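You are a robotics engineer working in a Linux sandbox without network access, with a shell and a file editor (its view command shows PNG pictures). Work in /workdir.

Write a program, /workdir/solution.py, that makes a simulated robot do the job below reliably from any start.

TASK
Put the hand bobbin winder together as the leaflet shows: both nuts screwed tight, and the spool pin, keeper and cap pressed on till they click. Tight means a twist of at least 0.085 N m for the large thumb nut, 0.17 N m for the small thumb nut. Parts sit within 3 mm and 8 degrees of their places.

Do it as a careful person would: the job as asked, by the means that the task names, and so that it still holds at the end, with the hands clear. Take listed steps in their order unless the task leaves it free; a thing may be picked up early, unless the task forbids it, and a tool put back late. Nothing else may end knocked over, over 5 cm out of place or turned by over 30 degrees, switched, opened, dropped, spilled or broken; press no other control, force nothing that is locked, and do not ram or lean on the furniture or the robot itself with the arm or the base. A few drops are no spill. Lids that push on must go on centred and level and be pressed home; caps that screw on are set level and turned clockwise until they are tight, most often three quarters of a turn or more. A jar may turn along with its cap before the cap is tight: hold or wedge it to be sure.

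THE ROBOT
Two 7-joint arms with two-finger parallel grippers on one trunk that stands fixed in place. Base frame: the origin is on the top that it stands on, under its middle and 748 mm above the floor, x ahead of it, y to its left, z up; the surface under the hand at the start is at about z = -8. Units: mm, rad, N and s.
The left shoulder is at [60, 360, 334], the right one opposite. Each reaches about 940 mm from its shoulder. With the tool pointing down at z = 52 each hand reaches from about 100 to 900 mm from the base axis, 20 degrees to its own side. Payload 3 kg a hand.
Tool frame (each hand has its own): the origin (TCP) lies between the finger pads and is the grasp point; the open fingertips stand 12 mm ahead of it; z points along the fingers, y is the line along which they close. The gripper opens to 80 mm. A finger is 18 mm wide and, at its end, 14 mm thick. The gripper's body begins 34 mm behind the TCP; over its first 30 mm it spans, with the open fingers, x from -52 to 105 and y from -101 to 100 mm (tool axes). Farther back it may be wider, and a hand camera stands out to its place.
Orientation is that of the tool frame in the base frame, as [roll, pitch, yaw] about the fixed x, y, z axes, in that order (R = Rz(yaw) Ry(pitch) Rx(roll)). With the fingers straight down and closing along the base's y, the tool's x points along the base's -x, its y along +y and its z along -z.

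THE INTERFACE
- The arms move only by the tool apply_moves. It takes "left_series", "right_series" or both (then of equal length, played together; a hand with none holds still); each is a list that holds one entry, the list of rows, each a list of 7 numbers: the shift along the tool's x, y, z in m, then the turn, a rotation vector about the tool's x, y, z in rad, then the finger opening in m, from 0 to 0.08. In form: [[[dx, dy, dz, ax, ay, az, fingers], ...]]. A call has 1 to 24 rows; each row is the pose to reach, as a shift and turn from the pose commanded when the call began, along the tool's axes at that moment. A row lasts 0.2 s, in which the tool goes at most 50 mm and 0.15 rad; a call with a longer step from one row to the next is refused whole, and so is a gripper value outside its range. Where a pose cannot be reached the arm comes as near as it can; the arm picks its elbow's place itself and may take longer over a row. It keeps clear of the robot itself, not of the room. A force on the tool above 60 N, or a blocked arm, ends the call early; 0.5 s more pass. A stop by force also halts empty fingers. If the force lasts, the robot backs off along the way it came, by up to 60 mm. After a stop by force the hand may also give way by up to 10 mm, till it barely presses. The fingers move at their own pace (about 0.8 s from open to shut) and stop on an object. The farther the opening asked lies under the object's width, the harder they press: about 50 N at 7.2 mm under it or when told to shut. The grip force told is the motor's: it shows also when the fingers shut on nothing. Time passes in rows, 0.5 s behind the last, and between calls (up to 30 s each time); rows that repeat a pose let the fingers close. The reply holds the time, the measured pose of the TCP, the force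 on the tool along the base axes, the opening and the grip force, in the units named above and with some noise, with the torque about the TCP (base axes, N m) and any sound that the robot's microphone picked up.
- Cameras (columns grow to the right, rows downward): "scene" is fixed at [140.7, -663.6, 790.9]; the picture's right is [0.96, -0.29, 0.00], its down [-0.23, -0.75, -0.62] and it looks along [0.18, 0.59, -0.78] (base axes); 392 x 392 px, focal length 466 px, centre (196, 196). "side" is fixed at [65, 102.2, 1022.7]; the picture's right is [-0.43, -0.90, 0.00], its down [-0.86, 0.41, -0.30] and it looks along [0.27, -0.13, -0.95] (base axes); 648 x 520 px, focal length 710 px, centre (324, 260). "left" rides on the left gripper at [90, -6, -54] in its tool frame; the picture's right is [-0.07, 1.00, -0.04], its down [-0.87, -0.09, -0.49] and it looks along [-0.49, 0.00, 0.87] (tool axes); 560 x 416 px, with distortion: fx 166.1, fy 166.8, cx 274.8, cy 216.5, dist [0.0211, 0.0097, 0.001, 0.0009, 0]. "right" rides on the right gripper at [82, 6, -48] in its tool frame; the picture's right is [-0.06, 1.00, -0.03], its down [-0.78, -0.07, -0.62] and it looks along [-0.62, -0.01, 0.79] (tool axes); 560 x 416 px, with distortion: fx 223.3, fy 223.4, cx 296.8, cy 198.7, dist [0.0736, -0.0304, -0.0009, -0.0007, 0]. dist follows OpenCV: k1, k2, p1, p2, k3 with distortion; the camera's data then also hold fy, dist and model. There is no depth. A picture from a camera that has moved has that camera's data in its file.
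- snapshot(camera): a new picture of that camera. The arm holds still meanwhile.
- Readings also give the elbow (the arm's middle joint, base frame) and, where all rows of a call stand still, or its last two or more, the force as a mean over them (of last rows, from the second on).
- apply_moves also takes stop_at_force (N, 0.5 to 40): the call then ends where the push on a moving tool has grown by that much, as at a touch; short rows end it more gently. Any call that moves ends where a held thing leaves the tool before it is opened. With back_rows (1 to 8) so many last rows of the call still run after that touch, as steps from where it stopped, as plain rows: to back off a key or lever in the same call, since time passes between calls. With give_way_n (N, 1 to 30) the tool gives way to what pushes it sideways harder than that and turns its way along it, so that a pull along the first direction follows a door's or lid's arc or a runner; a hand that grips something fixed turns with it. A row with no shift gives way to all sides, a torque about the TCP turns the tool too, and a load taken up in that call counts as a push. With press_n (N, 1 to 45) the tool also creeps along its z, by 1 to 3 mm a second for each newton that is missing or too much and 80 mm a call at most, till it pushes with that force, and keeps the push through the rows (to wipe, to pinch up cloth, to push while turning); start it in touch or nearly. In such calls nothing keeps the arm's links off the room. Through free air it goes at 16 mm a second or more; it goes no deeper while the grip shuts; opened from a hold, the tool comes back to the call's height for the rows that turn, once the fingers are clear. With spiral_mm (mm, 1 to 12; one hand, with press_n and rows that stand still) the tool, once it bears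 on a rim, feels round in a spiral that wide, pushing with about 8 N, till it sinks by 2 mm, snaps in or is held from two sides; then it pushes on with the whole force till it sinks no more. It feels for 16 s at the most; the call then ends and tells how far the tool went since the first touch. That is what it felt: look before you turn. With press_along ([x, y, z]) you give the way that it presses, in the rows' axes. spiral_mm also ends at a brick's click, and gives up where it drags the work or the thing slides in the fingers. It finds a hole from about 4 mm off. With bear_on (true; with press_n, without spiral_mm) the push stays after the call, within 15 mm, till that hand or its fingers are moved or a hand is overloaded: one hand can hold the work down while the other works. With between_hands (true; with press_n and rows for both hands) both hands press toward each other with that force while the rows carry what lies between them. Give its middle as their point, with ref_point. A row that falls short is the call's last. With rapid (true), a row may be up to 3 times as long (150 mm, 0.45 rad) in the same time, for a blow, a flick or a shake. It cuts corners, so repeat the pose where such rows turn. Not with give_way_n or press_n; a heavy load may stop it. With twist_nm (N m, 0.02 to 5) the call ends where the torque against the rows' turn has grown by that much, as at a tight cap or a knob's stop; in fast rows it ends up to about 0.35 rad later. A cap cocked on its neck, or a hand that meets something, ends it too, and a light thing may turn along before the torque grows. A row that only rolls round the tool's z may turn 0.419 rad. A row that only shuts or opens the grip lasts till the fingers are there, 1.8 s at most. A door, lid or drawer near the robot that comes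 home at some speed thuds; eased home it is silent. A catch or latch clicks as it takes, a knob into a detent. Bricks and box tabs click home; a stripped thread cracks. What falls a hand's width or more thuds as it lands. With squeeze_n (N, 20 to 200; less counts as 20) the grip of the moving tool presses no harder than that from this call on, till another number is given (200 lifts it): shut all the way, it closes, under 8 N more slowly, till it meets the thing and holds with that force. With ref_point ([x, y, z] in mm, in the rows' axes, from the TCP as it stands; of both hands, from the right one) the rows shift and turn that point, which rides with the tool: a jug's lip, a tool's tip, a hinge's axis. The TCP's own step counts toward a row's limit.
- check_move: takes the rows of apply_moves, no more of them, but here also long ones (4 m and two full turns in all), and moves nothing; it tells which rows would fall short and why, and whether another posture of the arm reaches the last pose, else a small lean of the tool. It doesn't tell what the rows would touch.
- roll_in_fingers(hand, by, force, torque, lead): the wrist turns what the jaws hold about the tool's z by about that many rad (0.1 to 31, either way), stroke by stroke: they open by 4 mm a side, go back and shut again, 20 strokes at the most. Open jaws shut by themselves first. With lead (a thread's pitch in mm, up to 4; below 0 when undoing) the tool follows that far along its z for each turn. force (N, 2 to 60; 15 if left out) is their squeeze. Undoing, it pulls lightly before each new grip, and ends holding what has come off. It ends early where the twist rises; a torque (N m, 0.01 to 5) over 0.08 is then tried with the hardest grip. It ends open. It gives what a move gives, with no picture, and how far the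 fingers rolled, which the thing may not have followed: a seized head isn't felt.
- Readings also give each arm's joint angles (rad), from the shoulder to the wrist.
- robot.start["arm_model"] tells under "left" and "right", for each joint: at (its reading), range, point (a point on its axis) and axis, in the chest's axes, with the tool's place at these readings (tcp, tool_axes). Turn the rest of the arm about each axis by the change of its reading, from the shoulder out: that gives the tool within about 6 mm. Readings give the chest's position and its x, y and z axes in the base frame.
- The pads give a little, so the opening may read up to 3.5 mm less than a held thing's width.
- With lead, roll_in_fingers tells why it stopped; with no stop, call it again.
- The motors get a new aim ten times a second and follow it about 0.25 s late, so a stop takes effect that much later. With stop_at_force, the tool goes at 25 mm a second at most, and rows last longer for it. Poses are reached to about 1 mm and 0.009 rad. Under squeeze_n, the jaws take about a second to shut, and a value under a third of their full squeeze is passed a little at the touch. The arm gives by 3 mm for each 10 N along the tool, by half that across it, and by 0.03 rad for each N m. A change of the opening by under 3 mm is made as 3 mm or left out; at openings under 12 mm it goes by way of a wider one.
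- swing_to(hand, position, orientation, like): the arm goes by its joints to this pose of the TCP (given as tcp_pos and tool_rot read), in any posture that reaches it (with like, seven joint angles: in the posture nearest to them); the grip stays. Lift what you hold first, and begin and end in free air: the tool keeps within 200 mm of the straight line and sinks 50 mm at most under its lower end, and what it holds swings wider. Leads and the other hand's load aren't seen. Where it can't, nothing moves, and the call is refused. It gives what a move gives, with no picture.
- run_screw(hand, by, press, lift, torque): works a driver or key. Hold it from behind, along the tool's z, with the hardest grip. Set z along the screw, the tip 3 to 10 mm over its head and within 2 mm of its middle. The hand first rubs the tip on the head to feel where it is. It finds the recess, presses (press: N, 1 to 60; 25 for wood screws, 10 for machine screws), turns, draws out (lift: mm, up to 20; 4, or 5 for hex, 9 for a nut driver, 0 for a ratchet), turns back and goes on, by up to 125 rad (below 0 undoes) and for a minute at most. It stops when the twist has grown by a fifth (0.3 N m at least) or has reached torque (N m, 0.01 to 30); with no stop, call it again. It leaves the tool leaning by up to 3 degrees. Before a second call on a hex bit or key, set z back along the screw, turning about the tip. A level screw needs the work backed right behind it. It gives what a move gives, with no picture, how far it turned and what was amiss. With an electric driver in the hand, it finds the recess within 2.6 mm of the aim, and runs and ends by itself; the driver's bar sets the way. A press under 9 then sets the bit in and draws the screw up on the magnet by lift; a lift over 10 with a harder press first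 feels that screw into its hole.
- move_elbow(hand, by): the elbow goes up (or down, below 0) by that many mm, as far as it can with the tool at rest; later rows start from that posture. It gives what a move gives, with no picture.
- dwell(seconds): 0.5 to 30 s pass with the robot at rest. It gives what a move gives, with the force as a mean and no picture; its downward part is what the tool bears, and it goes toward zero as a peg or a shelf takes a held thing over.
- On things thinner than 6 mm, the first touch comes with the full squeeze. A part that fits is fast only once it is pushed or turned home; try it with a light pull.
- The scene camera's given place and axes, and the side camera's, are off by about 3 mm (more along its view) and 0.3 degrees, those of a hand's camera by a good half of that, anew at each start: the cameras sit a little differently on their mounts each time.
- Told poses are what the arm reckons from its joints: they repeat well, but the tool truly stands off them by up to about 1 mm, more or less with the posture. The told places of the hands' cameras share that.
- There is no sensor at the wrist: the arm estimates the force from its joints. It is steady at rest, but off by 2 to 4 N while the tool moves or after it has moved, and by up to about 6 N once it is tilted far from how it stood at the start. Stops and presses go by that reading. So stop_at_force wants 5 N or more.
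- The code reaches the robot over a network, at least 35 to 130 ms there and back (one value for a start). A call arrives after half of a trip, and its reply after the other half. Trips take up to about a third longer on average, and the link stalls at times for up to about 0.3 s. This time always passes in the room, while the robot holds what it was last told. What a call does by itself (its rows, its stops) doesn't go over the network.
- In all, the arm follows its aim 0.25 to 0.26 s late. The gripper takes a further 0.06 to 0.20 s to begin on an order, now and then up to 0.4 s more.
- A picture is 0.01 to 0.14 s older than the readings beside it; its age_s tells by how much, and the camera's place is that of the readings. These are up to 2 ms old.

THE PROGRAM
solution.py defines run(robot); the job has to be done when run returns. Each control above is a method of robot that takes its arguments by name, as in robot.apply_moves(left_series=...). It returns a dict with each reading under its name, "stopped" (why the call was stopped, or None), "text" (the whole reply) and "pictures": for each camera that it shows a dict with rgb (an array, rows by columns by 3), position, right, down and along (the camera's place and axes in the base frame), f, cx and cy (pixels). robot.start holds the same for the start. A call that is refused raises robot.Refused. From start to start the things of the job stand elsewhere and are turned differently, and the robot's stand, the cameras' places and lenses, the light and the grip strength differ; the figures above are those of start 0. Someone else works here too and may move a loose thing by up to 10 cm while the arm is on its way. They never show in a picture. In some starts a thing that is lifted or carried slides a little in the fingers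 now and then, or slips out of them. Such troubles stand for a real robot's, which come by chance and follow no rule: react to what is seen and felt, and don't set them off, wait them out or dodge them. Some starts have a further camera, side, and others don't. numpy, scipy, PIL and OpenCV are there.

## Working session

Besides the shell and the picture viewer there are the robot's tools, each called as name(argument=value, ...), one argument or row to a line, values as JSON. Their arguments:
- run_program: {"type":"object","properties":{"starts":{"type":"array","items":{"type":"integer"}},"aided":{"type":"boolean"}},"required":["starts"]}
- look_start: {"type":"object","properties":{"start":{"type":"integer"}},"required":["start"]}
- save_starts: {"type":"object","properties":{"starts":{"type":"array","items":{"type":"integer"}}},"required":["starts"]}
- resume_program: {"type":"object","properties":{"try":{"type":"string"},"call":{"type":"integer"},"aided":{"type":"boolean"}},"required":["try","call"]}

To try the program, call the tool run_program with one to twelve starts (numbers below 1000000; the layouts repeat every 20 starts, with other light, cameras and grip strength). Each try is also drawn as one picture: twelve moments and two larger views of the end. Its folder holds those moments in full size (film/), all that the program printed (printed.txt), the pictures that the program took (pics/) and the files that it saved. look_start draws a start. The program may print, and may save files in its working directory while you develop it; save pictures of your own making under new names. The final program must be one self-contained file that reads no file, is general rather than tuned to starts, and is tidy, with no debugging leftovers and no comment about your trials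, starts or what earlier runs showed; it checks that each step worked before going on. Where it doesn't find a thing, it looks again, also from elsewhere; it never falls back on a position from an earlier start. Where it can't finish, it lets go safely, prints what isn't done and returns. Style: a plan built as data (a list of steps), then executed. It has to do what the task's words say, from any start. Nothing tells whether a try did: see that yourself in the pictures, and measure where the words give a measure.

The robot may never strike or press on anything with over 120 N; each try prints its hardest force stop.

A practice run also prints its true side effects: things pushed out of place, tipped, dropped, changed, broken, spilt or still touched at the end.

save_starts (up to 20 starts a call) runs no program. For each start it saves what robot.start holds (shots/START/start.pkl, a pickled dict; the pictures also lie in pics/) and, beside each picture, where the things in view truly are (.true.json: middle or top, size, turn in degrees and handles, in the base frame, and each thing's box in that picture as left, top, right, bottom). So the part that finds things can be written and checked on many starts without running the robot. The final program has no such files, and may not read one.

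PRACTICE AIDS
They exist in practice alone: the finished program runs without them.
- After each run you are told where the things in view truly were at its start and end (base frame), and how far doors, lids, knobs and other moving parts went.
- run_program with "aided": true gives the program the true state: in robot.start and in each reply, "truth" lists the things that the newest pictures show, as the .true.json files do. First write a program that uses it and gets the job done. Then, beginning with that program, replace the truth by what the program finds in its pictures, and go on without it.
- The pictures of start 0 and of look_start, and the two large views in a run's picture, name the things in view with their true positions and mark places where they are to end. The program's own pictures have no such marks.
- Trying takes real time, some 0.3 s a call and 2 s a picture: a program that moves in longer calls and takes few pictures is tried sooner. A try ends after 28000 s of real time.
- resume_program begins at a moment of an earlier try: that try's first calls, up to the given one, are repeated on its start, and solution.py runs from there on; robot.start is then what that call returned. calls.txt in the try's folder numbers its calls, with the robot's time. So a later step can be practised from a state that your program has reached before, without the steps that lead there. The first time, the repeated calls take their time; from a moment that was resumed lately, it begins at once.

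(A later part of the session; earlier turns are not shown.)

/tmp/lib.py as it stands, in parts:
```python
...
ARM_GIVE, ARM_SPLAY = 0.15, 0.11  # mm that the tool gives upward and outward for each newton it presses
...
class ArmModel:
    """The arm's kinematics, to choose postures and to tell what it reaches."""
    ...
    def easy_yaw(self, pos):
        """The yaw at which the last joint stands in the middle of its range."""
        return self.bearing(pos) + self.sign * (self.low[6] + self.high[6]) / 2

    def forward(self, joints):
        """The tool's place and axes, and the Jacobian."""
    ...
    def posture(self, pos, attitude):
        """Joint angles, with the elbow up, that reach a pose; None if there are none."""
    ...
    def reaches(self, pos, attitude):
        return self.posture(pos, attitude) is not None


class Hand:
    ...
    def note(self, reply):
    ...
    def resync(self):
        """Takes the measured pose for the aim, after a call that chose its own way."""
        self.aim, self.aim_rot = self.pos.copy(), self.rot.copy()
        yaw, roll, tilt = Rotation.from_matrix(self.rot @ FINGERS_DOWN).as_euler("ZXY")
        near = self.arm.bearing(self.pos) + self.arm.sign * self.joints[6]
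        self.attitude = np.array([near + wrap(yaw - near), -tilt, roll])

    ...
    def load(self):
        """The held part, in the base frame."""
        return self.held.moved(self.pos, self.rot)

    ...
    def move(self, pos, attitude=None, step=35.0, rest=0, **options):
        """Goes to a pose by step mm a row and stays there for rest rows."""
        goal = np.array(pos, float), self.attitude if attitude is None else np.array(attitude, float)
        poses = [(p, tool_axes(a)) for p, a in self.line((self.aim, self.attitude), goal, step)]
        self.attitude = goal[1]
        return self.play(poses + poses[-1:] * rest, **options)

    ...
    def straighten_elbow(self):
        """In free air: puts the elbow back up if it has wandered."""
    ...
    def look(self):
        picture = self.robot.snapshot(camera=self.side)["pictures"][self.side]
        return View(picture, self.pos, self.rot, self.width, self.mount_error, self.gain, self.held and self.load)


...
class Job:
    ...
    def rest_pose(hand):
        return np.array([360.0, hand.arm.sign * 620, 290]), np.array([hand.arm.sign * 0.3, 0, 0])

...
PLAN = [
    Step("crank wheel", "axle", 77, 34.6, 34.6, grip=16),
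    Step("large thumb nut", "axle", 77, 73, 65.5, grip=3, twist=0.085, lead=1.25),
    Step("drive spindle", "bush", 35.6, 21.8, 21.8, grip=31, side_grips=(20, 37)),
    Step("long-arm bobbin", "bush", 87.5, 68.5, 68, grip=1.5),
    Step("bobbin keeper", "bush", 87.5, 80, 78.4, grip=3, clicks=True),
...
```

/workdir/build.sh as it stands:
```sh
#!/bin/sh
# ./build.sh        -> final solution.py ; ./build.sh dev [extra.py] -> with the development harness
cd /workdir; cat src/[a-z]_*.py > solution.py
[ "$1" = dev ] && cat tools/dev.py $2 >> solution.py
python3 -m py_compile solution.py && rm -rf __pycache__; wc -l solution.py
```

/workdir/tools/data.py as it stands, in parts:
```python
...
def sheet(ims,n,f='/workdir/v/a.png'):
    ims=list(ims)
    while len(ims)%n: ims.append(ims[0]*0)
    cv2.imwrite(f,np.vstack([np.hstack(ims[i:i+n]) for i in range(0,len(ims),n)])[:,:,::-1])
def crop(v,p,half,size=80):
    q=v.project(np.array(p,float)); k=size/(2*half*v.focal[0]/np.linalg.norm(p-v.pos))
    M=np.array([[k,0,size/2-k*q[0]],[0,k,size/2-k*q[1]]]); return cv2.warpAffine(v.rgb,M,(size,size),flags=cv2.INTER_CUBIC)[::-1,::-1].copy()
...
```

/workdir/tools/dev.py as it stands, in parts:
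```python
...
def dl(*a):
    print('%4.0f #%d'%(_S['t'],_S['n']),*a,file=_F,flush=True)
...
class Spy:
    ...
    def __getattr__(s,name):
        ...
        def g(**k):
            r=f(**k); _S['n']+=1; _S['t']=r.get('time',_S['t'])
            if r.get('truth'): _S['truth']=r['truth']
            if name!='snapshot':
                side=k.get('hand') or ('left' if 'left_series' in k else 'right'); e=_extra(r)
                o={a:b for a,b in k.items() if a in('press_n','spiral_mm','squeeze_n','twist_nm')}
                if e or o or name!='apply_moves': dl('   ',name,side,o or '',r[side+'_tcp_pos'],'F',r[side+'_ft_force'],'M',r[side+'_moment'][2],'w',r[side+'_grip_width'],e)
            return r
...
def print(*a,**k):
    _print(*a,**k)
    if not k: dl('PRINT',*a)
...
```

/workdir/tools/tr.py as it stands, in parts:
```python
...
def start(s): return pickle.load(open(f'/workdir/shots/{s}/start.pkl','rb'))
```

View /workdir/v/a.png

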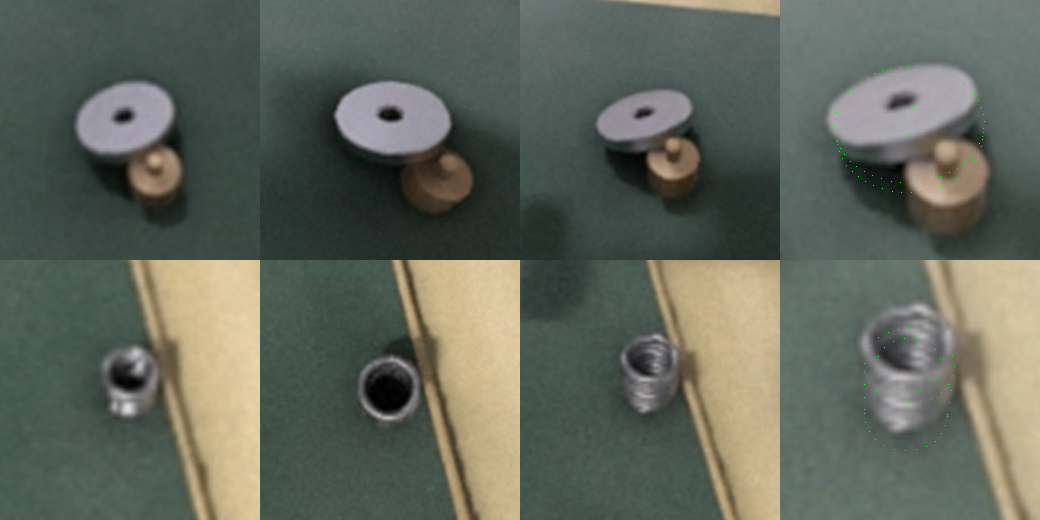

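```bash
cd /workdir && W=250 ./dv 015_start43 "STEP crank" | sed '/STEP bobbin keeper/,$d' | grep -v "dwell\|swing_to\|sight_load" | head -70
```

```text
 95 #64 STEP crank wheel
 118 #70 follow 3 crank wheel [396.27 -234.26 23.66] [-0.22 0.38 0.65] ax [0. 0. 1.] q 0.78 TRUE-est [-0. -1.1 3.7] tilt 0
 118 #70 stance right [396.05 -233.88 37.27] [1.14 0. 0. ] cost 1.3
 127 #75 right {'squeeze_n': 200.0} [395.8,-233.8,37.3] F [1.4,-0.1,0.9] M 0.19 w 24.9 
 127 #75 held [0.03 -0. 27.37] tilt 0.002
 137 #83 fit 4 locate_base base d [-0.31 -0.5 0.21] w [0. 0. -0.05] q 0.84 s 0.9591
 158 #92 right [299.0,-45.3,70.9] F [1.0,-1.5,-1.6] M 0.07 w 24.9 stopped by force
 158 #92 lowered [49.69 3.83 34.33] rest 34.6 [1.7 0. 0. ]
 165 #99 fit 6 locate_base base d [0.19 0.21 -0.19] w [0. 0. 0.03] q 0.89 s 0.9607
 165 #99 fit 7 <genexpr> crank wheel d [0.31 0.08 0.48] w [0. 0. 0.] q 0.85 TRUE-est [0.3 -0.6 2.5] tilt 0
 165 #99 STEP large thumb nut
 174 #106 follow 8 large thumb nut [501.88 -257. 6.94] [-0.39 -0.05 0.18] ax [0. 0. 1.] q 0.88 TRUE-est [0.5 -0.9 -0.1] tilt 0
 174 #106 stance right [500.62 -256.94 17.41] [3.01 -0.3 0. ] cost 4.8
 185 #112 right {'squeeze_n': 200.0} [500.6,-256.8,17.4] F [-0.4,-0.9,1.2] M 0.05 w 26.8 
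 185 #112 held [-4.17 0. 16.49] tilt -0.302
 196 #120 fit 9 locate_base base d [-0.02 0.3 -0.27] w [0. 0. -0.08] q 0.95 s 0.9628
 200 #122 right [299.2,-44.3,98.3] F [0.0,-1.0,1.0] M 0.14 w 26.8 stopped by force
 200 #122 lowered [49.92 4.03 73.91] rest 73 [1.71 -0.3 0. ]
 264 #130 roll_in_fingers right [299.1,-45.2,94.9] F [-0.7,-1.0,-0.6] M -0.05 w 42.2 fingers rolled: 12.566 | strokes: 6
 319 #133 roll_in_fingers right [299.3,-45.6,93.7] F [0.1,-1.7,-0.1] M -0.02 w 42.2 fingers rolled: 12.566 | strokes: 6
 374 #136 roll_in_fingers right [299.3,-45.9,90.7] F [0.1,-0.3,0.6] M -0.05 w 42.2 fingers rolled: 12.566 | strokes: 6
 392 #139 roll_in_fingers right [299.1,-45.8,92.7] F [0.0,0.0,0.6] M 0.05 w 42.2 fingers rolled: 1.239 | strokes: 3 | stopped: the twist at the wrist rose to the torque asked for
 401 #143 right {'squeeze_n': 200} [299.3,-45.8,92.5] F [-0.1,0.0,0.3] M 0.11 w 27.0 
 404 #144 right {'twist_nm': 0.2605} [299.3,-45.8,92.5] F [0.7,-0.5,1.2] M 0.15 w 27.0 stopped in row 7 (right hand): the torque grew by the amount asked
 417 #156 fit 11 locate_base base d [0.19 0.37 -0.27] w [0. 0. 0.19] q 0.90 s 0.9638
 417 #156 fit 12 <genexpr> large thumb nut d [-0.25 -0.4 0.93] w [0. 0. 0.] q 0.82 TRUE-est [0.9 -0.1 -0.6] tilt 0
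 417 #156 STEP drive spindle
 423 #163 follow 13 drive spindle [399.71 64.78 40.56] [-0.61 0.53 0.42] ax [0. 0. 1.] q 0.85 TRUE-est [0.9 -1.3 1. ] tilt 0
 423 #163 stance right [399.09 65.31 51.06] [1.68 0. 0. ] cost 1.6
 434 #169 right {'squeeze_n': 200.0} [399.1,65.2,51.2] F [0.6,-0.2,0.1] M -0.05 w 16.3 
 434 #169 held [-0.02 -0. 41.86] tilt 0.002
 442 #174 INHAND true-kin (tool) [0.6 -1. -1.4] tilt 1 kin 0
 444 #176 fit 14 locate_base base d [-0.1 -0.08 -0.12] w [0. 0. 0.08] q 0.88 s 0.9657
 455 #181 right [272.1,14.7,71.7] F [0.6,-0.7,2.0] M 0.1 w 16.3 stopped by force
 455 #181 lowered [-12.56 -24.54 20.79] rest 21.8 [2.04 0.01 -0. ]
 463 #188 fit 16 locate_base base d [0.13 0.4 -0.64] w [0. 0. 0.02] q 0.89 s 0.9676
 463 #188 fit 17 <genexpr> drive spindle d [0.18 -0.01 0.64] w [0. 0. 0.] q 0.87 TRUE-est [1.1 -0.9 0.5] tilt 0
 463 #188 STEP long-arm bobbin
 470 #190 right [291.5,349.9,144.6] F [-0.1,-1.9,-0.1] M 0.01 w 80.0 right hand out of reach,approached as far as the arm can: row 10 (row 10: the arm would meet the other arm; short by 10.0 mm and 0.0 rad)
 470 #190 off aim right [-2.26 -11.11 -0.8 ] [291.5 349.9 144.6] [2.04 0. 0. ] [0.68 1.08 0.92 1.24 -0.85 1.21 -0.42]
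 470 #190 PRINT long-arm bobbin: the right arm fell short of its goal
 472 #192 off aim right [-2.36 -10.01 -0.7 ] [291.4 351. 144.7] [2.04 0. 0. ] [0.68 1.09 0.92 1.24 -0.85 1.21 -0.43]
 504 #206 follow 18 long-arm bobbin [293.76 361.01 14.91] GONE
 513 #214 follow 19 long-arm bobbin [293.76 361.01 14.91] GONE
 574 #251 stock 20 9 of 9 [('pool cap',342,-364,18),('n keeper',497,-303,7),('humb nut',286,-171,17),('ge spool',470,1,40),('pool pin',473,370,17,'L'),('m bobbin',304,359,15),('ion disc',342,251,23),('ion disc',333,334,14),('n spring',287,190,17)]
 592 #258 follow 21 long-arm bobbin [304.4 358.95 14.82] [-1.59 0.07 0.95] ax [0. 0. 1.] q 0.79 TRUE-est [1.2 -0. -0.8] tilt 0
 592 #258 stance right [302.81 359.03 23.84] [2.23 0. 0. ] cost 2.3
 603 #264 right {'squeeze_n': 200.0} [302.4,359.1,24.4] F [0.5,-0.8,0.9] M -0.09 w 23.0 
 603 #264 held [0.34 -0. 14. ] tilt 0.002
 611 #271 fit 22 locate_base base d [0.58 -0.88 -1.39] w [0. 0. -0.29] q 0.32 s 0.9664
 611 #271 fit 23 locate_base base d [5.57 -2.22 -0.23] w [0. 0. -1.47] q 0.88 s 0.9685
 611 #271 fit 25 aim_at_post drive spindle d [0.22 -0.06 0.35] w [0.5 0.23 0. ] q 0.85 TRUE-est [0.3 -1. 1. ] tilt 0
 618 #273 right [277.9,13.2,88.8] F [0.9,-1.7,0.2] M 0.18 w 23.0 stopped by force
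 618 #273 lowered [-12.05 -24.35 68.05] rest 68.5 [2.04 0.01 -0. ]
 624 #280 fit 26 locate_base base d [0.06 -0.1 -0.07] w [0. 0. 0.01] q 0.92 s 0.9690
 624 #280 fit 27 <genexpr> long-arm bobbin d [0.69 -0.25 0.64] w [0. 0. 0.] q 0.77 TRUE-est [0.8 0.3 -0.7] tilt 0
```

```bash
cd /workdir && awk '$1>=463 && $1<=515' runs/015_start43/dev.txt | sed 's/apply_moves //; s/  */ /g' | cut -c1-230; sed -n 188,215p runs/015_start43/calls.txt | tr '\n' ';'; ls runs/015_start43/pics | sed -n 1,400p | grep png | awk -F_ '$1>=180 && $1<=215' | tr '\n' ' '; ls runs/015_start43/film
```

```text
 463 #188 fit 16 locate_base base d [ 0.13 0.4 -0.64] w [0. 0. 0.02] q 0.89 s 0.9676
 463 #188 fit 17 <genexpr> drive spindle d [ 0.18 -0.01 0.64] w [0. 0. 0.] q 0.87 TRUE-est [ 1.1 -0.9 0.5] tilt 0
 463 #188 STEP long-arm bobbin
 470 #190 right [291.5, 349.9, 144.6] F [-0.1, -1.9, -0.1] M 0.01 w 80.0 right hand out of reach, approached as far as the arm can: row 10 (row 10: the arm would meet the other arm; short by 10.0 mm and 0.0 rad)
 470 #190 off aim right [ -2.26 -11.11 -0.8 ] [291.5 349.9 144.6] [2.04 0. 0. ] [ 0.68 1.08 0.92 1.24 -0.85 1.21 -0.42]
 470 #190 PRINT long-arm bobbin: the right arm fell short of its goal
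 472 #192 off aim right [ -2.36 -10.01 -0.7 ] [291.4 351. 144.7] [2.04 0. 0. ] [ 0.68 1.09 0.92 1.24 -0.85 1.21 -0.43]
 487 #196 swing_to right [359.7, -620.4, 290.3] F [1.0, -0.3, -1.3] M -0.09 w 80.0 
 500 #202 swing_to right [312.3, 325.0, 70.7] F [-0.6, -0.5, 0.6] M -0.15 w 80.0 
 504 #206 follow 18 long-arm bobbin [293.76 361.01 14.91] GONE
 510 #210 swing_to right [311.8, 325.4, 70.3] F [0.3, -2.0, -0.5] M -0.09 w 80.0 
 513 #214 follow 19 long-arm bobbin [293.76 361.01 14.91] GONE
188 462.9 s snapshot;189 464.6 s apply_moves;190 469.8 s apply_moves;191 470.8 s apply_moves;192 471.6 s apply_moves;193 472.8 s apply_moves;194 479.1 s apply_moves;195 480.9 s apply_moves;196 486.6 s swing_to;197 487.7 s apply_moves;198 493.7 s apply_moves;199 496.2 s apply_moves;200 496.6 s snapshot;201 498.1 s apply_moves;202 500.4 s swing_to;203 501.4 s apply_moves;204 501.5 s snapshot;205 503.5 s apply_moves;206 503.7 s snapshot;207 506.1 s apply_moves;208 506.4 s snapshot;209 507.8 s apply_moves;210 510.2 s swing_to;211 511.2 s apply_moves;212 511.3 s snapshot;213 513.1 s apply_moves;214 513.2 s snapshot;215 515.8 s apply_moves;184_right.png 187_right.png 190_right.png 192_right.png 194_right.png 206_right.png 208_right.png 00_0s.png
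01_35s.png
02_85s.png
03_143s.png
04_205s.png
05_494s.png
06_693s.png
07_1059s.png
08_1239s.png
09_1446s.png
10_1785s.png
11_2067s.png
```

```bash
cd /workdir && ./py <<E
L=load('runs/015_start43'); ims=[]
for k in (18,19):
    n,b,V=L[k]
    for v in V: ims.append(crop(v,np.array([320,320,15.]),95,330)); print(v.tcp)
sheet(ims,3)
E
```

```text
[294.6 361.4 144.6]
[311.9 326.2  70.3]
[293.5 361.9  70.1]
[293.8 361.6 145.3]
[311.5 325.3  70.1]
[293.4 361.1  71.1]
```

View /workdir/v/a.png

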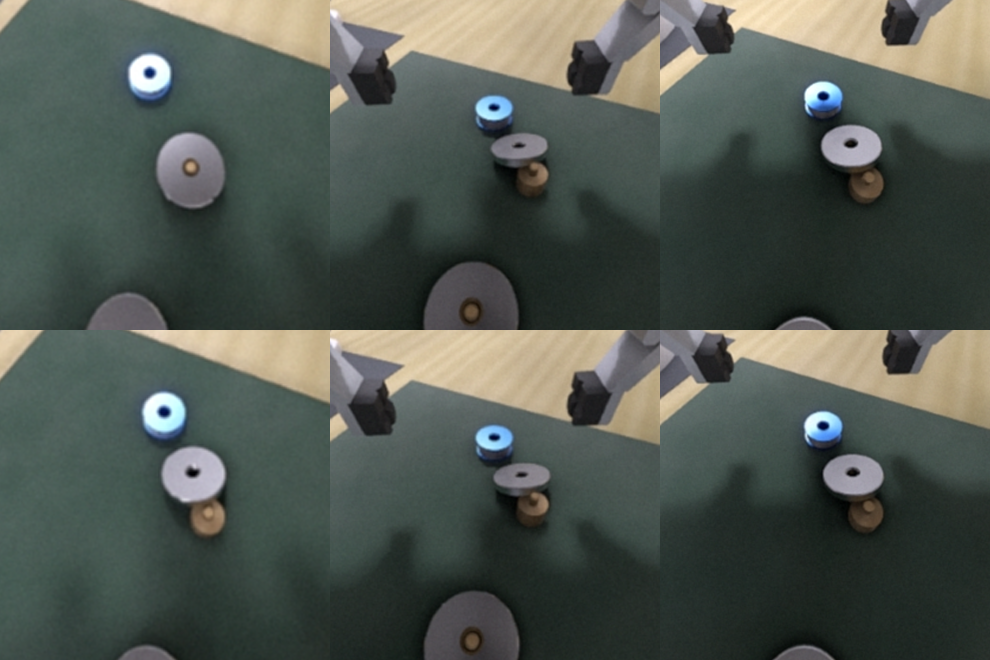

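```bash
cd /workdir && ./py <<E
import json,collections
N=collections.defaultdict(list)
for s in range(20):
    for f in glob.glob(f'shots/{s}/**/*.true.json',recursive=True):
        J=json.load(open(f)); J=J if isinstance(J,list) else J.get('things',J)
        for t in J: N[t['name']].append(s)
print({k:len(set(v)) for k,v in N.items()})
ims=[]
for s in range(20):
    for cam in ('left','right'):
        f=glob.glob(f'shots/{s}/**/*_{cam}.png',recursive=True)[0]
        ims.append(cv2.resize(cv2.imread(f)[::-1,::-1,::-1],(200,148),interpolation=cv2.INTER_AREA))
sheet(ims,8)
E
```

```text
{'crank wheel': 20, 'drive spindle': 20, 'long-arm bobbin': 20, 'tension disc': 20, 'tension spring': 20, 'large spool': 20, 'large thumb nut': 20, 'bobbin keeper': 20, 'small thumb nut': 20, 'spool pin': 20, 'spool cap': 20, 'bobbin winder leaflet': 20, 'project board': 18, 'winder base': 18}
```

View /workdir/v/a.png

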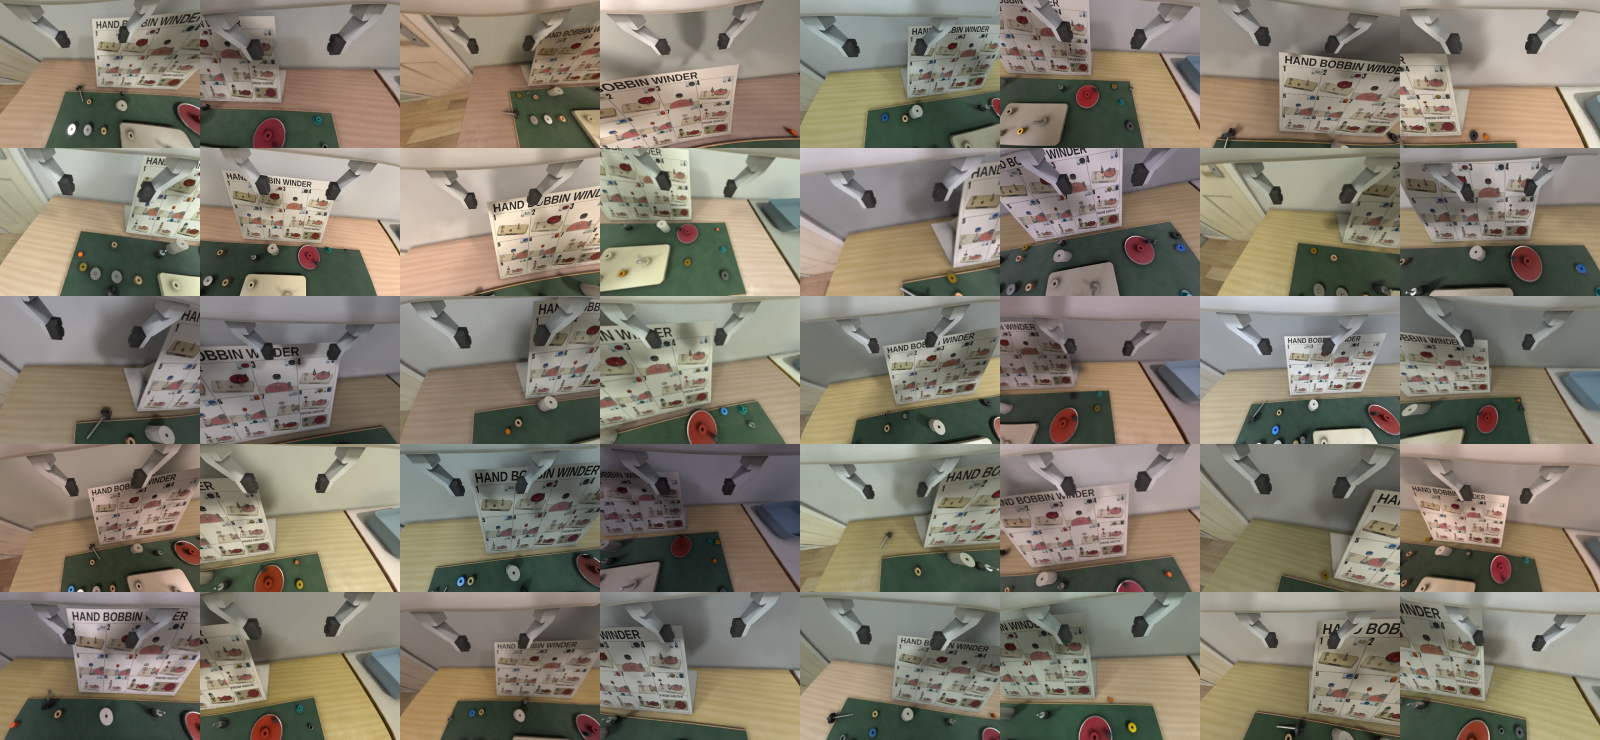

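```bash
cd /workdir
cat > tools/x_park.py <<'E'
def _run(robot):
    job=Job(robot,PLAN); L,R=job.hands
    for hand in job.hands:
        hand.move([min(hand.aim[0], 450), hand.aim[1], max(hand.aim[2], 310)])
        hand.move(*job.rest_pose(hand))
    def elbow(h):
        q=h.joints.copy(); p=h.pos.copy(); t=h.time
        r=h.note(robot.move_elbow(hand=h.side,by=300)); dl('elbow',q,'->',h.joints,'like',h.arm.posture(h.aim,h.attitude),'dp',h.pos-p,'t',round(h.time-t,1))
    elbow(L); elbow(R)
    for mover,parked in ((R,L),(L,R)):
      s=parked.arm.sign
      for park,yaw in (((360,620,290),0.3),((250,780,300),0.6),((60,800,300),1.0)):
        parked.move([park[0],s*park[1],park[2]],[s*yaw,0,0]); parked.look(); dl('PARK',parked.side,parked.pos,parked.joints)
        mover.move([400,0,200],[mover.arm.easy_yaw([400,0]),0,0]); elbow(mover)
        for x,y,z,tilt in ((296,322,150,-0.15),(261,361,150,0),(240,260,150,0),(300,410,150,0)):
            pos=np.array([x,s*y,z]); att=(mover.arm.easy_yaw(pos),tilt,0)
            mover.move(pos,att,rest=1); dl('  to',pos,'short',(mover.pos-pos).round(),mover.joints,mover.arm.reaches(pos,att))
        elbow(mover)
        mover.move([400,0,200],[mover.arm.easy_yaw([400,0]),0,0])
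      mover.move(*job.rest_pose(mover)); parked.move(*job.rest_pose(parked))
E
./build.sh dev tools/x_park.py
```

```text
1517 solution.py
```

run_program(
  starts=[45],
  aided=true,
)

```text
start 45: the program ran to its end; ended at 130 s after 70 calls; force stops 0; side effects: none; picture: runs/016_start45/film.png
truly, at the start (base frame, mm): crank wheel middle [514.0, -248.0, 23.0], turned 72.0 degrees; drive spindle middle [514.0, 28.0, 37.0], turned 4.0 degrees; long-arm bobbin middle [451.0, 322.0, 10.0], turned -14.0 degrees; tension disc middle [377.0, 187.0, 19.0], turned -67.0 degrees; tension disc middle [369.0, 256.0, 19.0], turned 96.0 degrees; tension spring middle [359.0, 324.0, 13.0], turned 150.0 degrees; large spool middle [529.0, -132.0, 35.0], turned -174.0 degrees; large thumb nut middle [349.0, -423.0, 12.0], turned -43.0 degrees; bobbin keeper middle [549.0, -411.0, 12.0], turned 124.0 degrees; small thumb nut middle [384.0, -269.0, 12.0], turned -22.0 degrees; spool pin middle [513.0, 231.0, 18.0], turned -103.0 degrees; spool cap middle [446.0, -429.0, 13.0], turned -95.0 degrees; bobbin winder leaflet middle [679.0, -35.0, 128.0], turned -84.0 degrees; winder base middle [372.0, -70.0, 43.0], turned -84.0 degrees; project board middle [406.0, -67.0, 9.0], turned -84.0 degrees
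truly, at the end (base frame, mm): crank wheel middle [514.0, -248.0, 23.0], turned 72.0 degrees; drive spindle middle [514.0, 28.0, 37.0], turned 4.0 degrees; long-arm bobbin middle [451.0, 322.0, 10.0], turned -14.0 degrees; tension disc middle [377.0, 187.0, 19.0], turned -67.0 degrees; tension disc middle [369.0, 256.0, 19.0], turned 96.0 degrees; tension spring middle [359.0, 324.0, 13.0], turned 150.0 degrees; large spool middle [529.0, -132.0, 35.0], turned -174.0 degrees; large thumb nut middle [349.0, -423.0, 12.0], turned -43.0 degrees; bobbin keeper middle [549.0, -411.0, 12.0], turned 124.0 degrees; small thumb nut middle [384.0, -269.0, 12.0], turned -22.0 degrees; spool pin middle [513.0, 231.0, 18.0], turned -103.0 degrees; spool cap middle [446.0, -429.0, 13.0], turned -95.0 degrees
confirmed 0 real 88 cpu 1
```

```bash
cd /workdir && grep -v "off aim" runs/016_start45/dev.txt | sed 's/apply_moves //; s/  */ /g; s/F \[.*as far as the arm can//' | cut -c1-220; ./py <<E
sheet([cv2.resize(cv2.imread(f)[::-1,::-1,::-1],(400,297)) for f in sorted(glob.glob('runs/016_start45/pics/*.png'))[-6:]],3)
E
```

```text
 10 #5 move_elbow left [359.8, 620.4, 289.7] : row 1
 10 #5 elbow [-0.16 -0.47 -0.54 2.6 -0.28 0.97 -0.19] -> [-0.31 -0.44 -0.4 2.61 -0.2 0.96 -0.26] like [-0.71 -0.41 0. 2.61 -0. 0.94 -0.41] dp [ 0.1 -0.2 -0.3] t 4.5
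 10 #6 move_elbow right [360.5, -620.1, 290.5] : row 1
 10 #6 elbow [-0.31 -0.44 -0.4 2.61 -0.2 0.95 -0.26] -> [-0.31 -0.44 -0.39 2.61 -0.21 0.95 -0.26] like [-0.71 -0.41 0. 2.61 0. 0.94 -0.41] dp [0.3 0.4 0. ] t 1.9
 11 #8 PARK left [359.9 620.4 289.9] [-0.31 -0.44 -0.4 2.6 -0.2 0.96 -0.26]
 17 #10 move_elbow right [399.9, -0.7, 199.2] : row 1
 17 #10 elbow [ 0.63 0.04 0.18 2.4 -0.01 0.7 -0.78] -> [ 0.63 0.04 0.18 2.4 -0.01 0.7 -0.78] like [ 0.81 0.04 0. 2.4 -0. 0.7 -0.79] dp [-0.1 0.1 -0.1] t 0.8
 21 #11 to [296 322 150] short [-1. -1. -1.] [ 0.83 0.92 0.65 1.28 -0.64 1.25 -0.47] True
 22 #12 right [266.3, 353.1, 149.3] : row 2 (row 2: the arm would meet the other arm; short by 9.0 mm and 0.035 rad)
 22 #12 to [261 361 150] short [ 5. -8. -1.] [ 0.61 1.28 1.25 1.22 -1.19 1.41 -0.33] True
 25 #13 to [240 260 150] short [ 3. -7. 1.] [ 0.27 1.16 1.33 1.76 -1.2 1.31 -0.15] True
 27 #14 to [300 410 150] short [ 5. -8. -2.] [ 0.97 1.42 1.17 0.55 -1.16 1.52 -0.58] False
 29 #15 move_elbow right [304.8, 402.5, 148.2] : row 1
 29 #15 elbow [ 0.97 1.42 1.17 0.55 -1.16 1.52 -0.58] -> [ 0.97 1.42 1.17 0.55 -1.16 1.52 -0.58] like None dp [-0.4 0.4 0.4] t 1.9
 34 #18 PARK left [251.2 780.1 300.2] [-0.48 -0.27 -0.64 2.4 -0.2 0.97 -0.39]
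 37 #20 move_elbow right [400.9, -6.6, 209.7] : row 1
 37 #20 elbow [-0.69 0.98 1.62 2.31 -1.1 1.24 -0.04] -> [-0.58 0.09 1.38 2.39 -0.17 0.75 -0.66] like [ 0.81 0.04 0. 2.4 -0. 0.7 -0.79] dp [-0.1 0.6 0.4] t 2.0
 41 #21 to [296 322 150] short [ 4. -7. 0.] [ 0.69 1.03 0.9 1.27 -0.87 1.37 -0.38] True
 42 #22 right [287.9, 328.2, 150.3] : row 1 (row 1: the arm would meet the other arm; short by 8.0 mm and 0.017 rad)
 42 #22 to [261 361 150] short [ 27. -33. 0.] [ 0.59 1.25 1.23 1.24 -1.19 1.5 -0.3 ] True
 44 #23 to [240 260 150] short [ 1. 0. -0.] [ 0.27 1.18 1.33 1.75 -1.22 1.28 -0.15] True
 46 #24 to [300 410 150] short [ 0. -2. -0.] [ 0.97 1.49 1.38 0.51 -1.36 1.55 -0.59] False
 47 #25 move_elbow right [300.1, 408.7, 149.9] : row 1
 47 #25 elbow [ 0.97 1.49 1.38 0.51 -1.36 1.55 -0.59] -> [ 0.97 1.49 1.38 0.51 -1.36 1.55 -0.59] like None dp [0.1 0.2 0.3] t 0.9
 52 #28 PARK left [ 60.6 799.3 300.4] [-0.75 -0.41 -0.78 2.46 -0.34 1. -0.3 ]
 56 #30 move_elbow right [400.5, 0.6, 199.1] : row 1
 56 #30 elbow [-0.63 1.39 1.69 2.28 -1.36 1.54 0.05] -> [-0.29 0.1 1.1 2.39 -0.14 0.71 -0.69] like [ 0.81 0.04 0. 2.4 -0. 0.7 -0.79] dp [-0.1 0.1 -0.5] t 2.6
 60 #31 right [299.9, 311.3, 151.0] : row 10 (row 10: the arm would meet the other arm; short by 12.0 mm and 0.017 rad)
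 60 #31 to [296 322 150] short [ 4. -11. 1.] [ 0.55 1.18 1.17 1.3 -1.12 1.46 -0.29] True
 60 #32 right [299.3, 311.3, 151.7] : row 1 (row 1: the arm would meet the other arm; short by 26.0 mm and 0.087 rad)
 60 #32 to [261 361 150] short [ 38. -50. 2.] [ 0.55 1.18 1.17 1.31 -1.12 1.46 -0.29] True
 62 #33 to [240 260 150] short [ 0. -0. 1.] [ 0.29 1.12 1.29 1.75 -1.14 1.24 -0.17] True
 63 #34 right [264.3, 321.3, 149.2] : row 3 (row 3: the arm would meet the other arm; short by 31.0 mm and 0.0 rad)
 63 #34 to [300 410 150] short [-36. -89. -1.] [ 0.48 1.18 1.21 1.44 -1.12 1.29 -0.28] False
 64 #35 move_elbow right [264.5, 321.3, 149.4] : row 1
 64 #35 elbow [ 0.48 1.18 1.21 1.44 -1.12 1.29 -0.28] -> [ 0.48 1.18 1.21 1.44 -1.12 1.29 -0.28] like [ 1.28 0.7 0. 1.51 0.01 0.93 -0.79] dp [0.2 0. 0.2] t 0.9
 75 #40 PARK right [ 361.9 -620.5 290.1] [-2.46 1.24 1.99 2.5 -1.04 1.54 0.41]
 81 #42 move_elbow left [399.7, 0.3, 200.5] : row 1
 81 #42 elbow [ 0.61 0.04 0.21 2.4 -0.01 0.71 -0.78] -> [ 0.61 0.04 0.21 2.4 -0.01 0.71 -0.78] like [ 0.81 0.04 0. 2.4 -0. 0.7 -0.79] dp [0. 0.1 0. ] t 0.9
 84 #43 to [ 296 -322 150] short [-0. 1. -0.] [ 1.07 0.82 0.28 1.31 -0.33 1.16 -0.6 ] True
 85 #44 to [ 261 -361 150] short [-0. 1. 0.] [ 1.07 0.87 0.34 1.27 -0.29 1.06 -0.65] True
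 86 #45 to [ 240 -260 150] short [-0. 1. 0.] [ 0.94 0.55 0.38 1.84 -0.27 0.81 -0.62] True
 88 #46 to [ 300 -410 150] short [-1. 0. -0.] [ 1.17 1.24 0.3 0.57 -0.3 1.35 -0.72] False
 89 #47 move_elbow left [299.8, -409.7, 150.1] : row 1
 89 #47 elbow [ 1.17 1.24 0.3 0.57 -0.3 1.35 -0.72] -> [ 1.17 1.24 0.3 0.57 -0.3 1.35 -0.72] like None dp [0.4 0. 0.2] t 0.9
 94 #50 PARK right [ 251.3 -780.6 300.3] [-2.69 1.27 1.92 2.29 -1.12 1.62 0.27]
 96 #52 move_elbow left [400.2, 0.5, 200.0] : row 1
 96 #52 elbow [ 0.53 0.04 0.28 2.4 -0.02 0.71 -0.77] -> [ 0.53 0.04 0.28 2.4 -0.02 0.71 -0.77] like [ 0.81 0.04 0. 2.4 -0. 0.7 -0.79] dp [0. 0. 0.] t 0.8
 99 #53 to [ 296 -322 150] short [-1. 1. -0.] [ 1.03 0.83 0.33 1.3 -0.37 1.18 -0.59] True
 100 #54 to [ 261 -361 150] short [-0. 0. 0.] [ 1.04 0.87 0.38 1.27 -0.33 1.06 -0.62] True
 102 #55 to [ 240 -260 150] short [0. 1. 0.] [ 0.9 0.56 0.43 1.84 -0.3 0.82 -0.59] True
 104 #56 to [ 300 -410 150] short [ 0. 1. -0.] [ 1.15 1.23 0.34 0.59 -0.33 1.35 -0.71] False
 104 #57 move_elbow left [300.2, -408.9, 150.3] : row 1
 104 #57 elbow [ 1.15 1.23 0.34 0.59 -0.33 1.35 -0.71] -> [ 1.15 1.23 0.34 0.59 -0.33 1.35 -0.71] like None dp [ 0. -0.1 0.4] t 0.9
 109 #59 right [105.3, -797.2, 301.0] : row 5 (row 5: joint 1, 2 at its end (1 is at the shoulder); short by 12.0 mm and 0.017 rad)
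 109 #60 PARK right [ 105.3 -797.2 301. ] [-2.86 1.73 2.05 2.33 -1.34 2.03 0.4 ]
 111 #62 move_elbow left [399.7, 0.6, 200.1] : row 1
 111 #62 elbow [ 0.47 0.04 0.34 2.4 -0.03 0.71 -0.77] -> [ 0.47 0.04 0.34 2.4 -0.03 0.71 -0.77] like [ 0.81 0.04 0. 2.4 -0. 0.7 -0.79] dp [0. 0. 0.] t 0.9
 114 #63 to [ 296 -322 150] short [-0. 1. -0.] [ 0.99 0.85 0.39 1.3 -0.43 1.19 -0.56] True
 115 #64 to [ 261 -361 150] short [-0. 1. 0.] [ 0.99 0.89 0.45 1.27 -0.4 1.07 -0.6 ] True
 116 #65 to [ 240 -260 150] short [0. 1. 0.] [ 0.83 0.57 0.5 1.83 -0.37 0.83 -0.56] True
 118 #66 to [ 300 -410 150] short [-0. 1. -1.] [ 1.14 1.24 0.4 0.58 -0.39 1.36 -0.7 ] False
 119 #67 move_elbow left [299.7, -409.1, 149.2] : row 1
 119 #67 elbow [ 1.14 1.24 0.4 0.58 -0.39 1.36 -0.7 ] -> [ 1.14 1.24 0.4 0.58 -0.39 1.36 -0.7 ] like None dp [0.2 0. 0.3] t 0.9
 130 #70 PRINT confirmed 0 real 88 cpu 1
```

View /workdir/v/a.png

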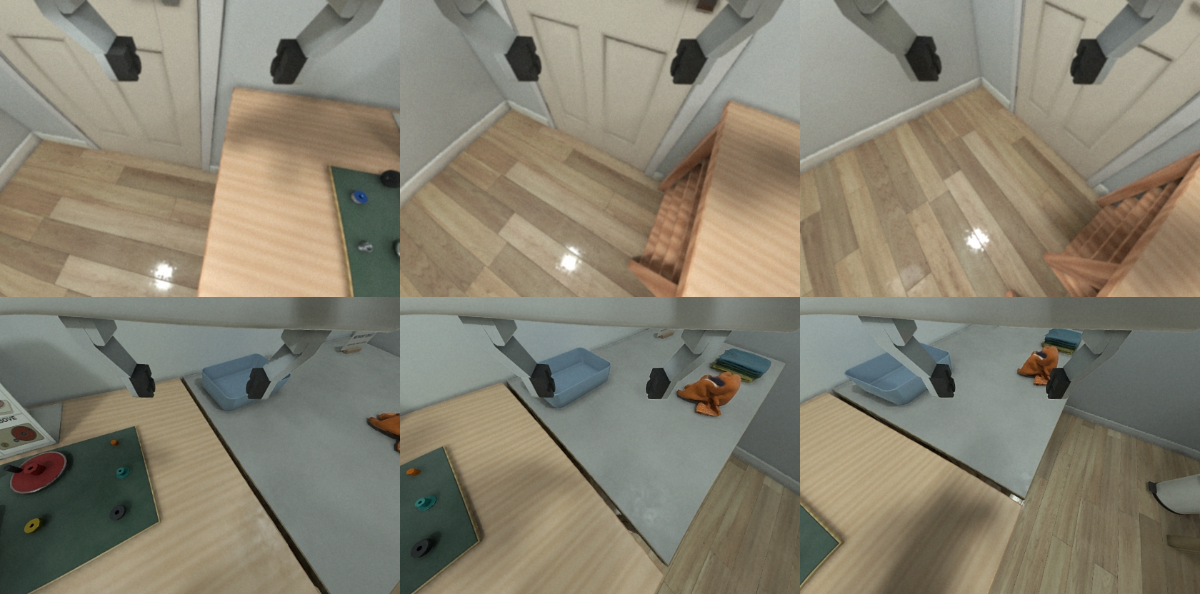

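```bash
cd /workdir && ./py <<'E'
st=pickle.load(open('shots/3/start.pkl','rb')); A=ArmModel(st,'right')
q=np.array([0.68,1.15,0.92,1.34,-0.85,1.21,-0.42]); p,R,_=A.forward(q); 
like=A.posture(p,(2.04,0,0)); print(p,like)
for t in np.linspace(q,like,7): print(A.forward(t)[0]-p)
for P in ((218,-1060,300),(250,-1000,300),(120,-1080,280)): print(A.posture(np.array(P,float),(-0.6,0,0)))
E
cat > tools/x_park.py <<'E'
def _run(robot):
    job=Job(robot,PLAN); L,R=job.hands
    for hand in job.hands:
        hand.move([min(hand.aim[0], 450), hand.aim[1], max(hand.aim[2], 310)])
        hand.move(*job.rest_pose(hand))
    for mover,parked in ((R,L),(L,R)):
      s=parked.arm.sign
      for park,yaw in (((250,1000,300),0.6),((120,1080,280),0.6)):
        parked.move([park[0],s*park[1],park[2]],[s*yaw,0,0]); dl('PARK',parked.side,parked.pos,parked.joints); parked.straighten_elbow()
        mover.move([400,0,200],[mover.arm.easy_yaw([400,0]),0,0]); mover.straighten_elbow()
        for x,y,z,tilt,dy in ((296,322,150,-0.15,0),(261,361,150,0,0),(240,260,150,0,0),(240,260,150,0,1.5),(240,330,150,0,0),(240,330,100,0,0),(220,330,100,0,0),(200,330,100,0,0)):
            pos=np.array([x,s*y,z]); att=(mover.arm.easy_yaw(pos)+dy*s,tilt,0)
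            mover.move(pos,att,rest=1); dl('  to',pos,'short',(mover.pos-pos).round(),mover.joints,mover.arm.reaches(pos,att)); mover.resync()
        mover.move([400,0,200],[mover.arm.easy_yaw([400,0]),0,0])
      mover.move(*job.rest_pose(mover)); parked.move(*job.rest_pose(parked));mover.straighten_elbow()
E
./build.sh dev tools/x_park.py
```

```text
[243.39 320.73  75.64] [ 1.31  0.81  0.    1.54 -0.    0.79 -0.73]
[0. 0. 0.]
[-25.36  -6.98 -24.06]
[-38.11 -13.04 -39.76]
[-39.97 -15.96 -46.  ]
[-32.89 -14.62 -41.87]
[-18.92  -8.98 -26.66]
[-0.01 -0.02 -0.  ]
[-1.35  0.57  0.    1.34 -0.    1.23 -0.75]
[-1.28  0.39  0.    1.62 -0.    1.13 -0.68]
[-1.49  0.6   0.    1.34 -0.    1.2  -0.89]
1512 solution.py
```

run_program(
  starts=[45],
  aided=true,
)

```text
start 45: the program ran to its end; ended at 146 s after 59 calls; force stops 0; side effects: none; picture: runs/017_start45/film.png
truly, at the start (base frame, mm): crank wheel middle [514.0, -248.0, 23.0], turned 72.0 degrees; drive spindle middle [514.0, 28.0, 37.0], turned 4.0 degrees; long-arm bobbin middle [451.0, 322.0, 10.0], turned -14.0 degrees; tension disc middle [377.0, 187.0, 19.0], turned -67.0 degrees; tension disc middle [369.0, 256.0, 19.0], turned 96.0 degrees; tension spring middle [359.0, 324.0, 13.0], turned 150.0 degrees; large spool middle [529.0, -132.0, 35.0], turned -174.0 degrees; large thumb nut middle [349.0, -423.0, 12.0], turned -43.0 degrees; bobbin keeper middle [549.0, -411.0, 12.0], turned 124.0 degrees; small thumb nut middle [384.0, -269.0, 12.0], turned -22.0 degrees; spool pin middle [513.0, 231.0, 18.0], turned -103.0 degrees; spool cap middle [446.0, -429.0, 13.0], turned -95.0 degrees; bobbin winder leaflet middle [679.0, -35.0, 128.0], turned -84.0 degrees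; winder base middle [372.0, -70.0, 43.0], turned -84.0 degrees; project board middle [406.0, -67.0, 9.0], turned -84.0 degrees
truly, at the end (base frame, mm): crank wheel middle [514.0, -248.0, 23.0], turned 72.0 degrees; drive spindle middle [514.0, 28.0, 37.0], turned 4.0 degrees; long-arm bobbin middle [451.0, 322.0, 10.0], turned -14.0 degrees; tension disc middle [377.0, 187.0, 19.0], turned -67.0 degrees; tension disc middle [369.0, 256.0, 19.0], turned 96.0 degrees; tension spring middle [359.0, 324.0, 13.0], turned 150.0 degrees; large spool middle [529.0, -132.0, 35.0], turned -174.0 degrees; large thumb nut middle [349.0, -423.0, 12.0], turned -43.0 degrees; bobbin keeper middle [549.0, -411.0, 12.0], turned 124.0 degrees; small thumb nut middle [384.0, -269.0, 12.0], turned -22.0 degrees; spool pin middle [513.0, 231.0, 18.0], turned -103.0 degrees; spool cap middle [446.0, -429.0, 13.0], turned -95.0 degrees
confirmed 0 real 95 cpu 1
```

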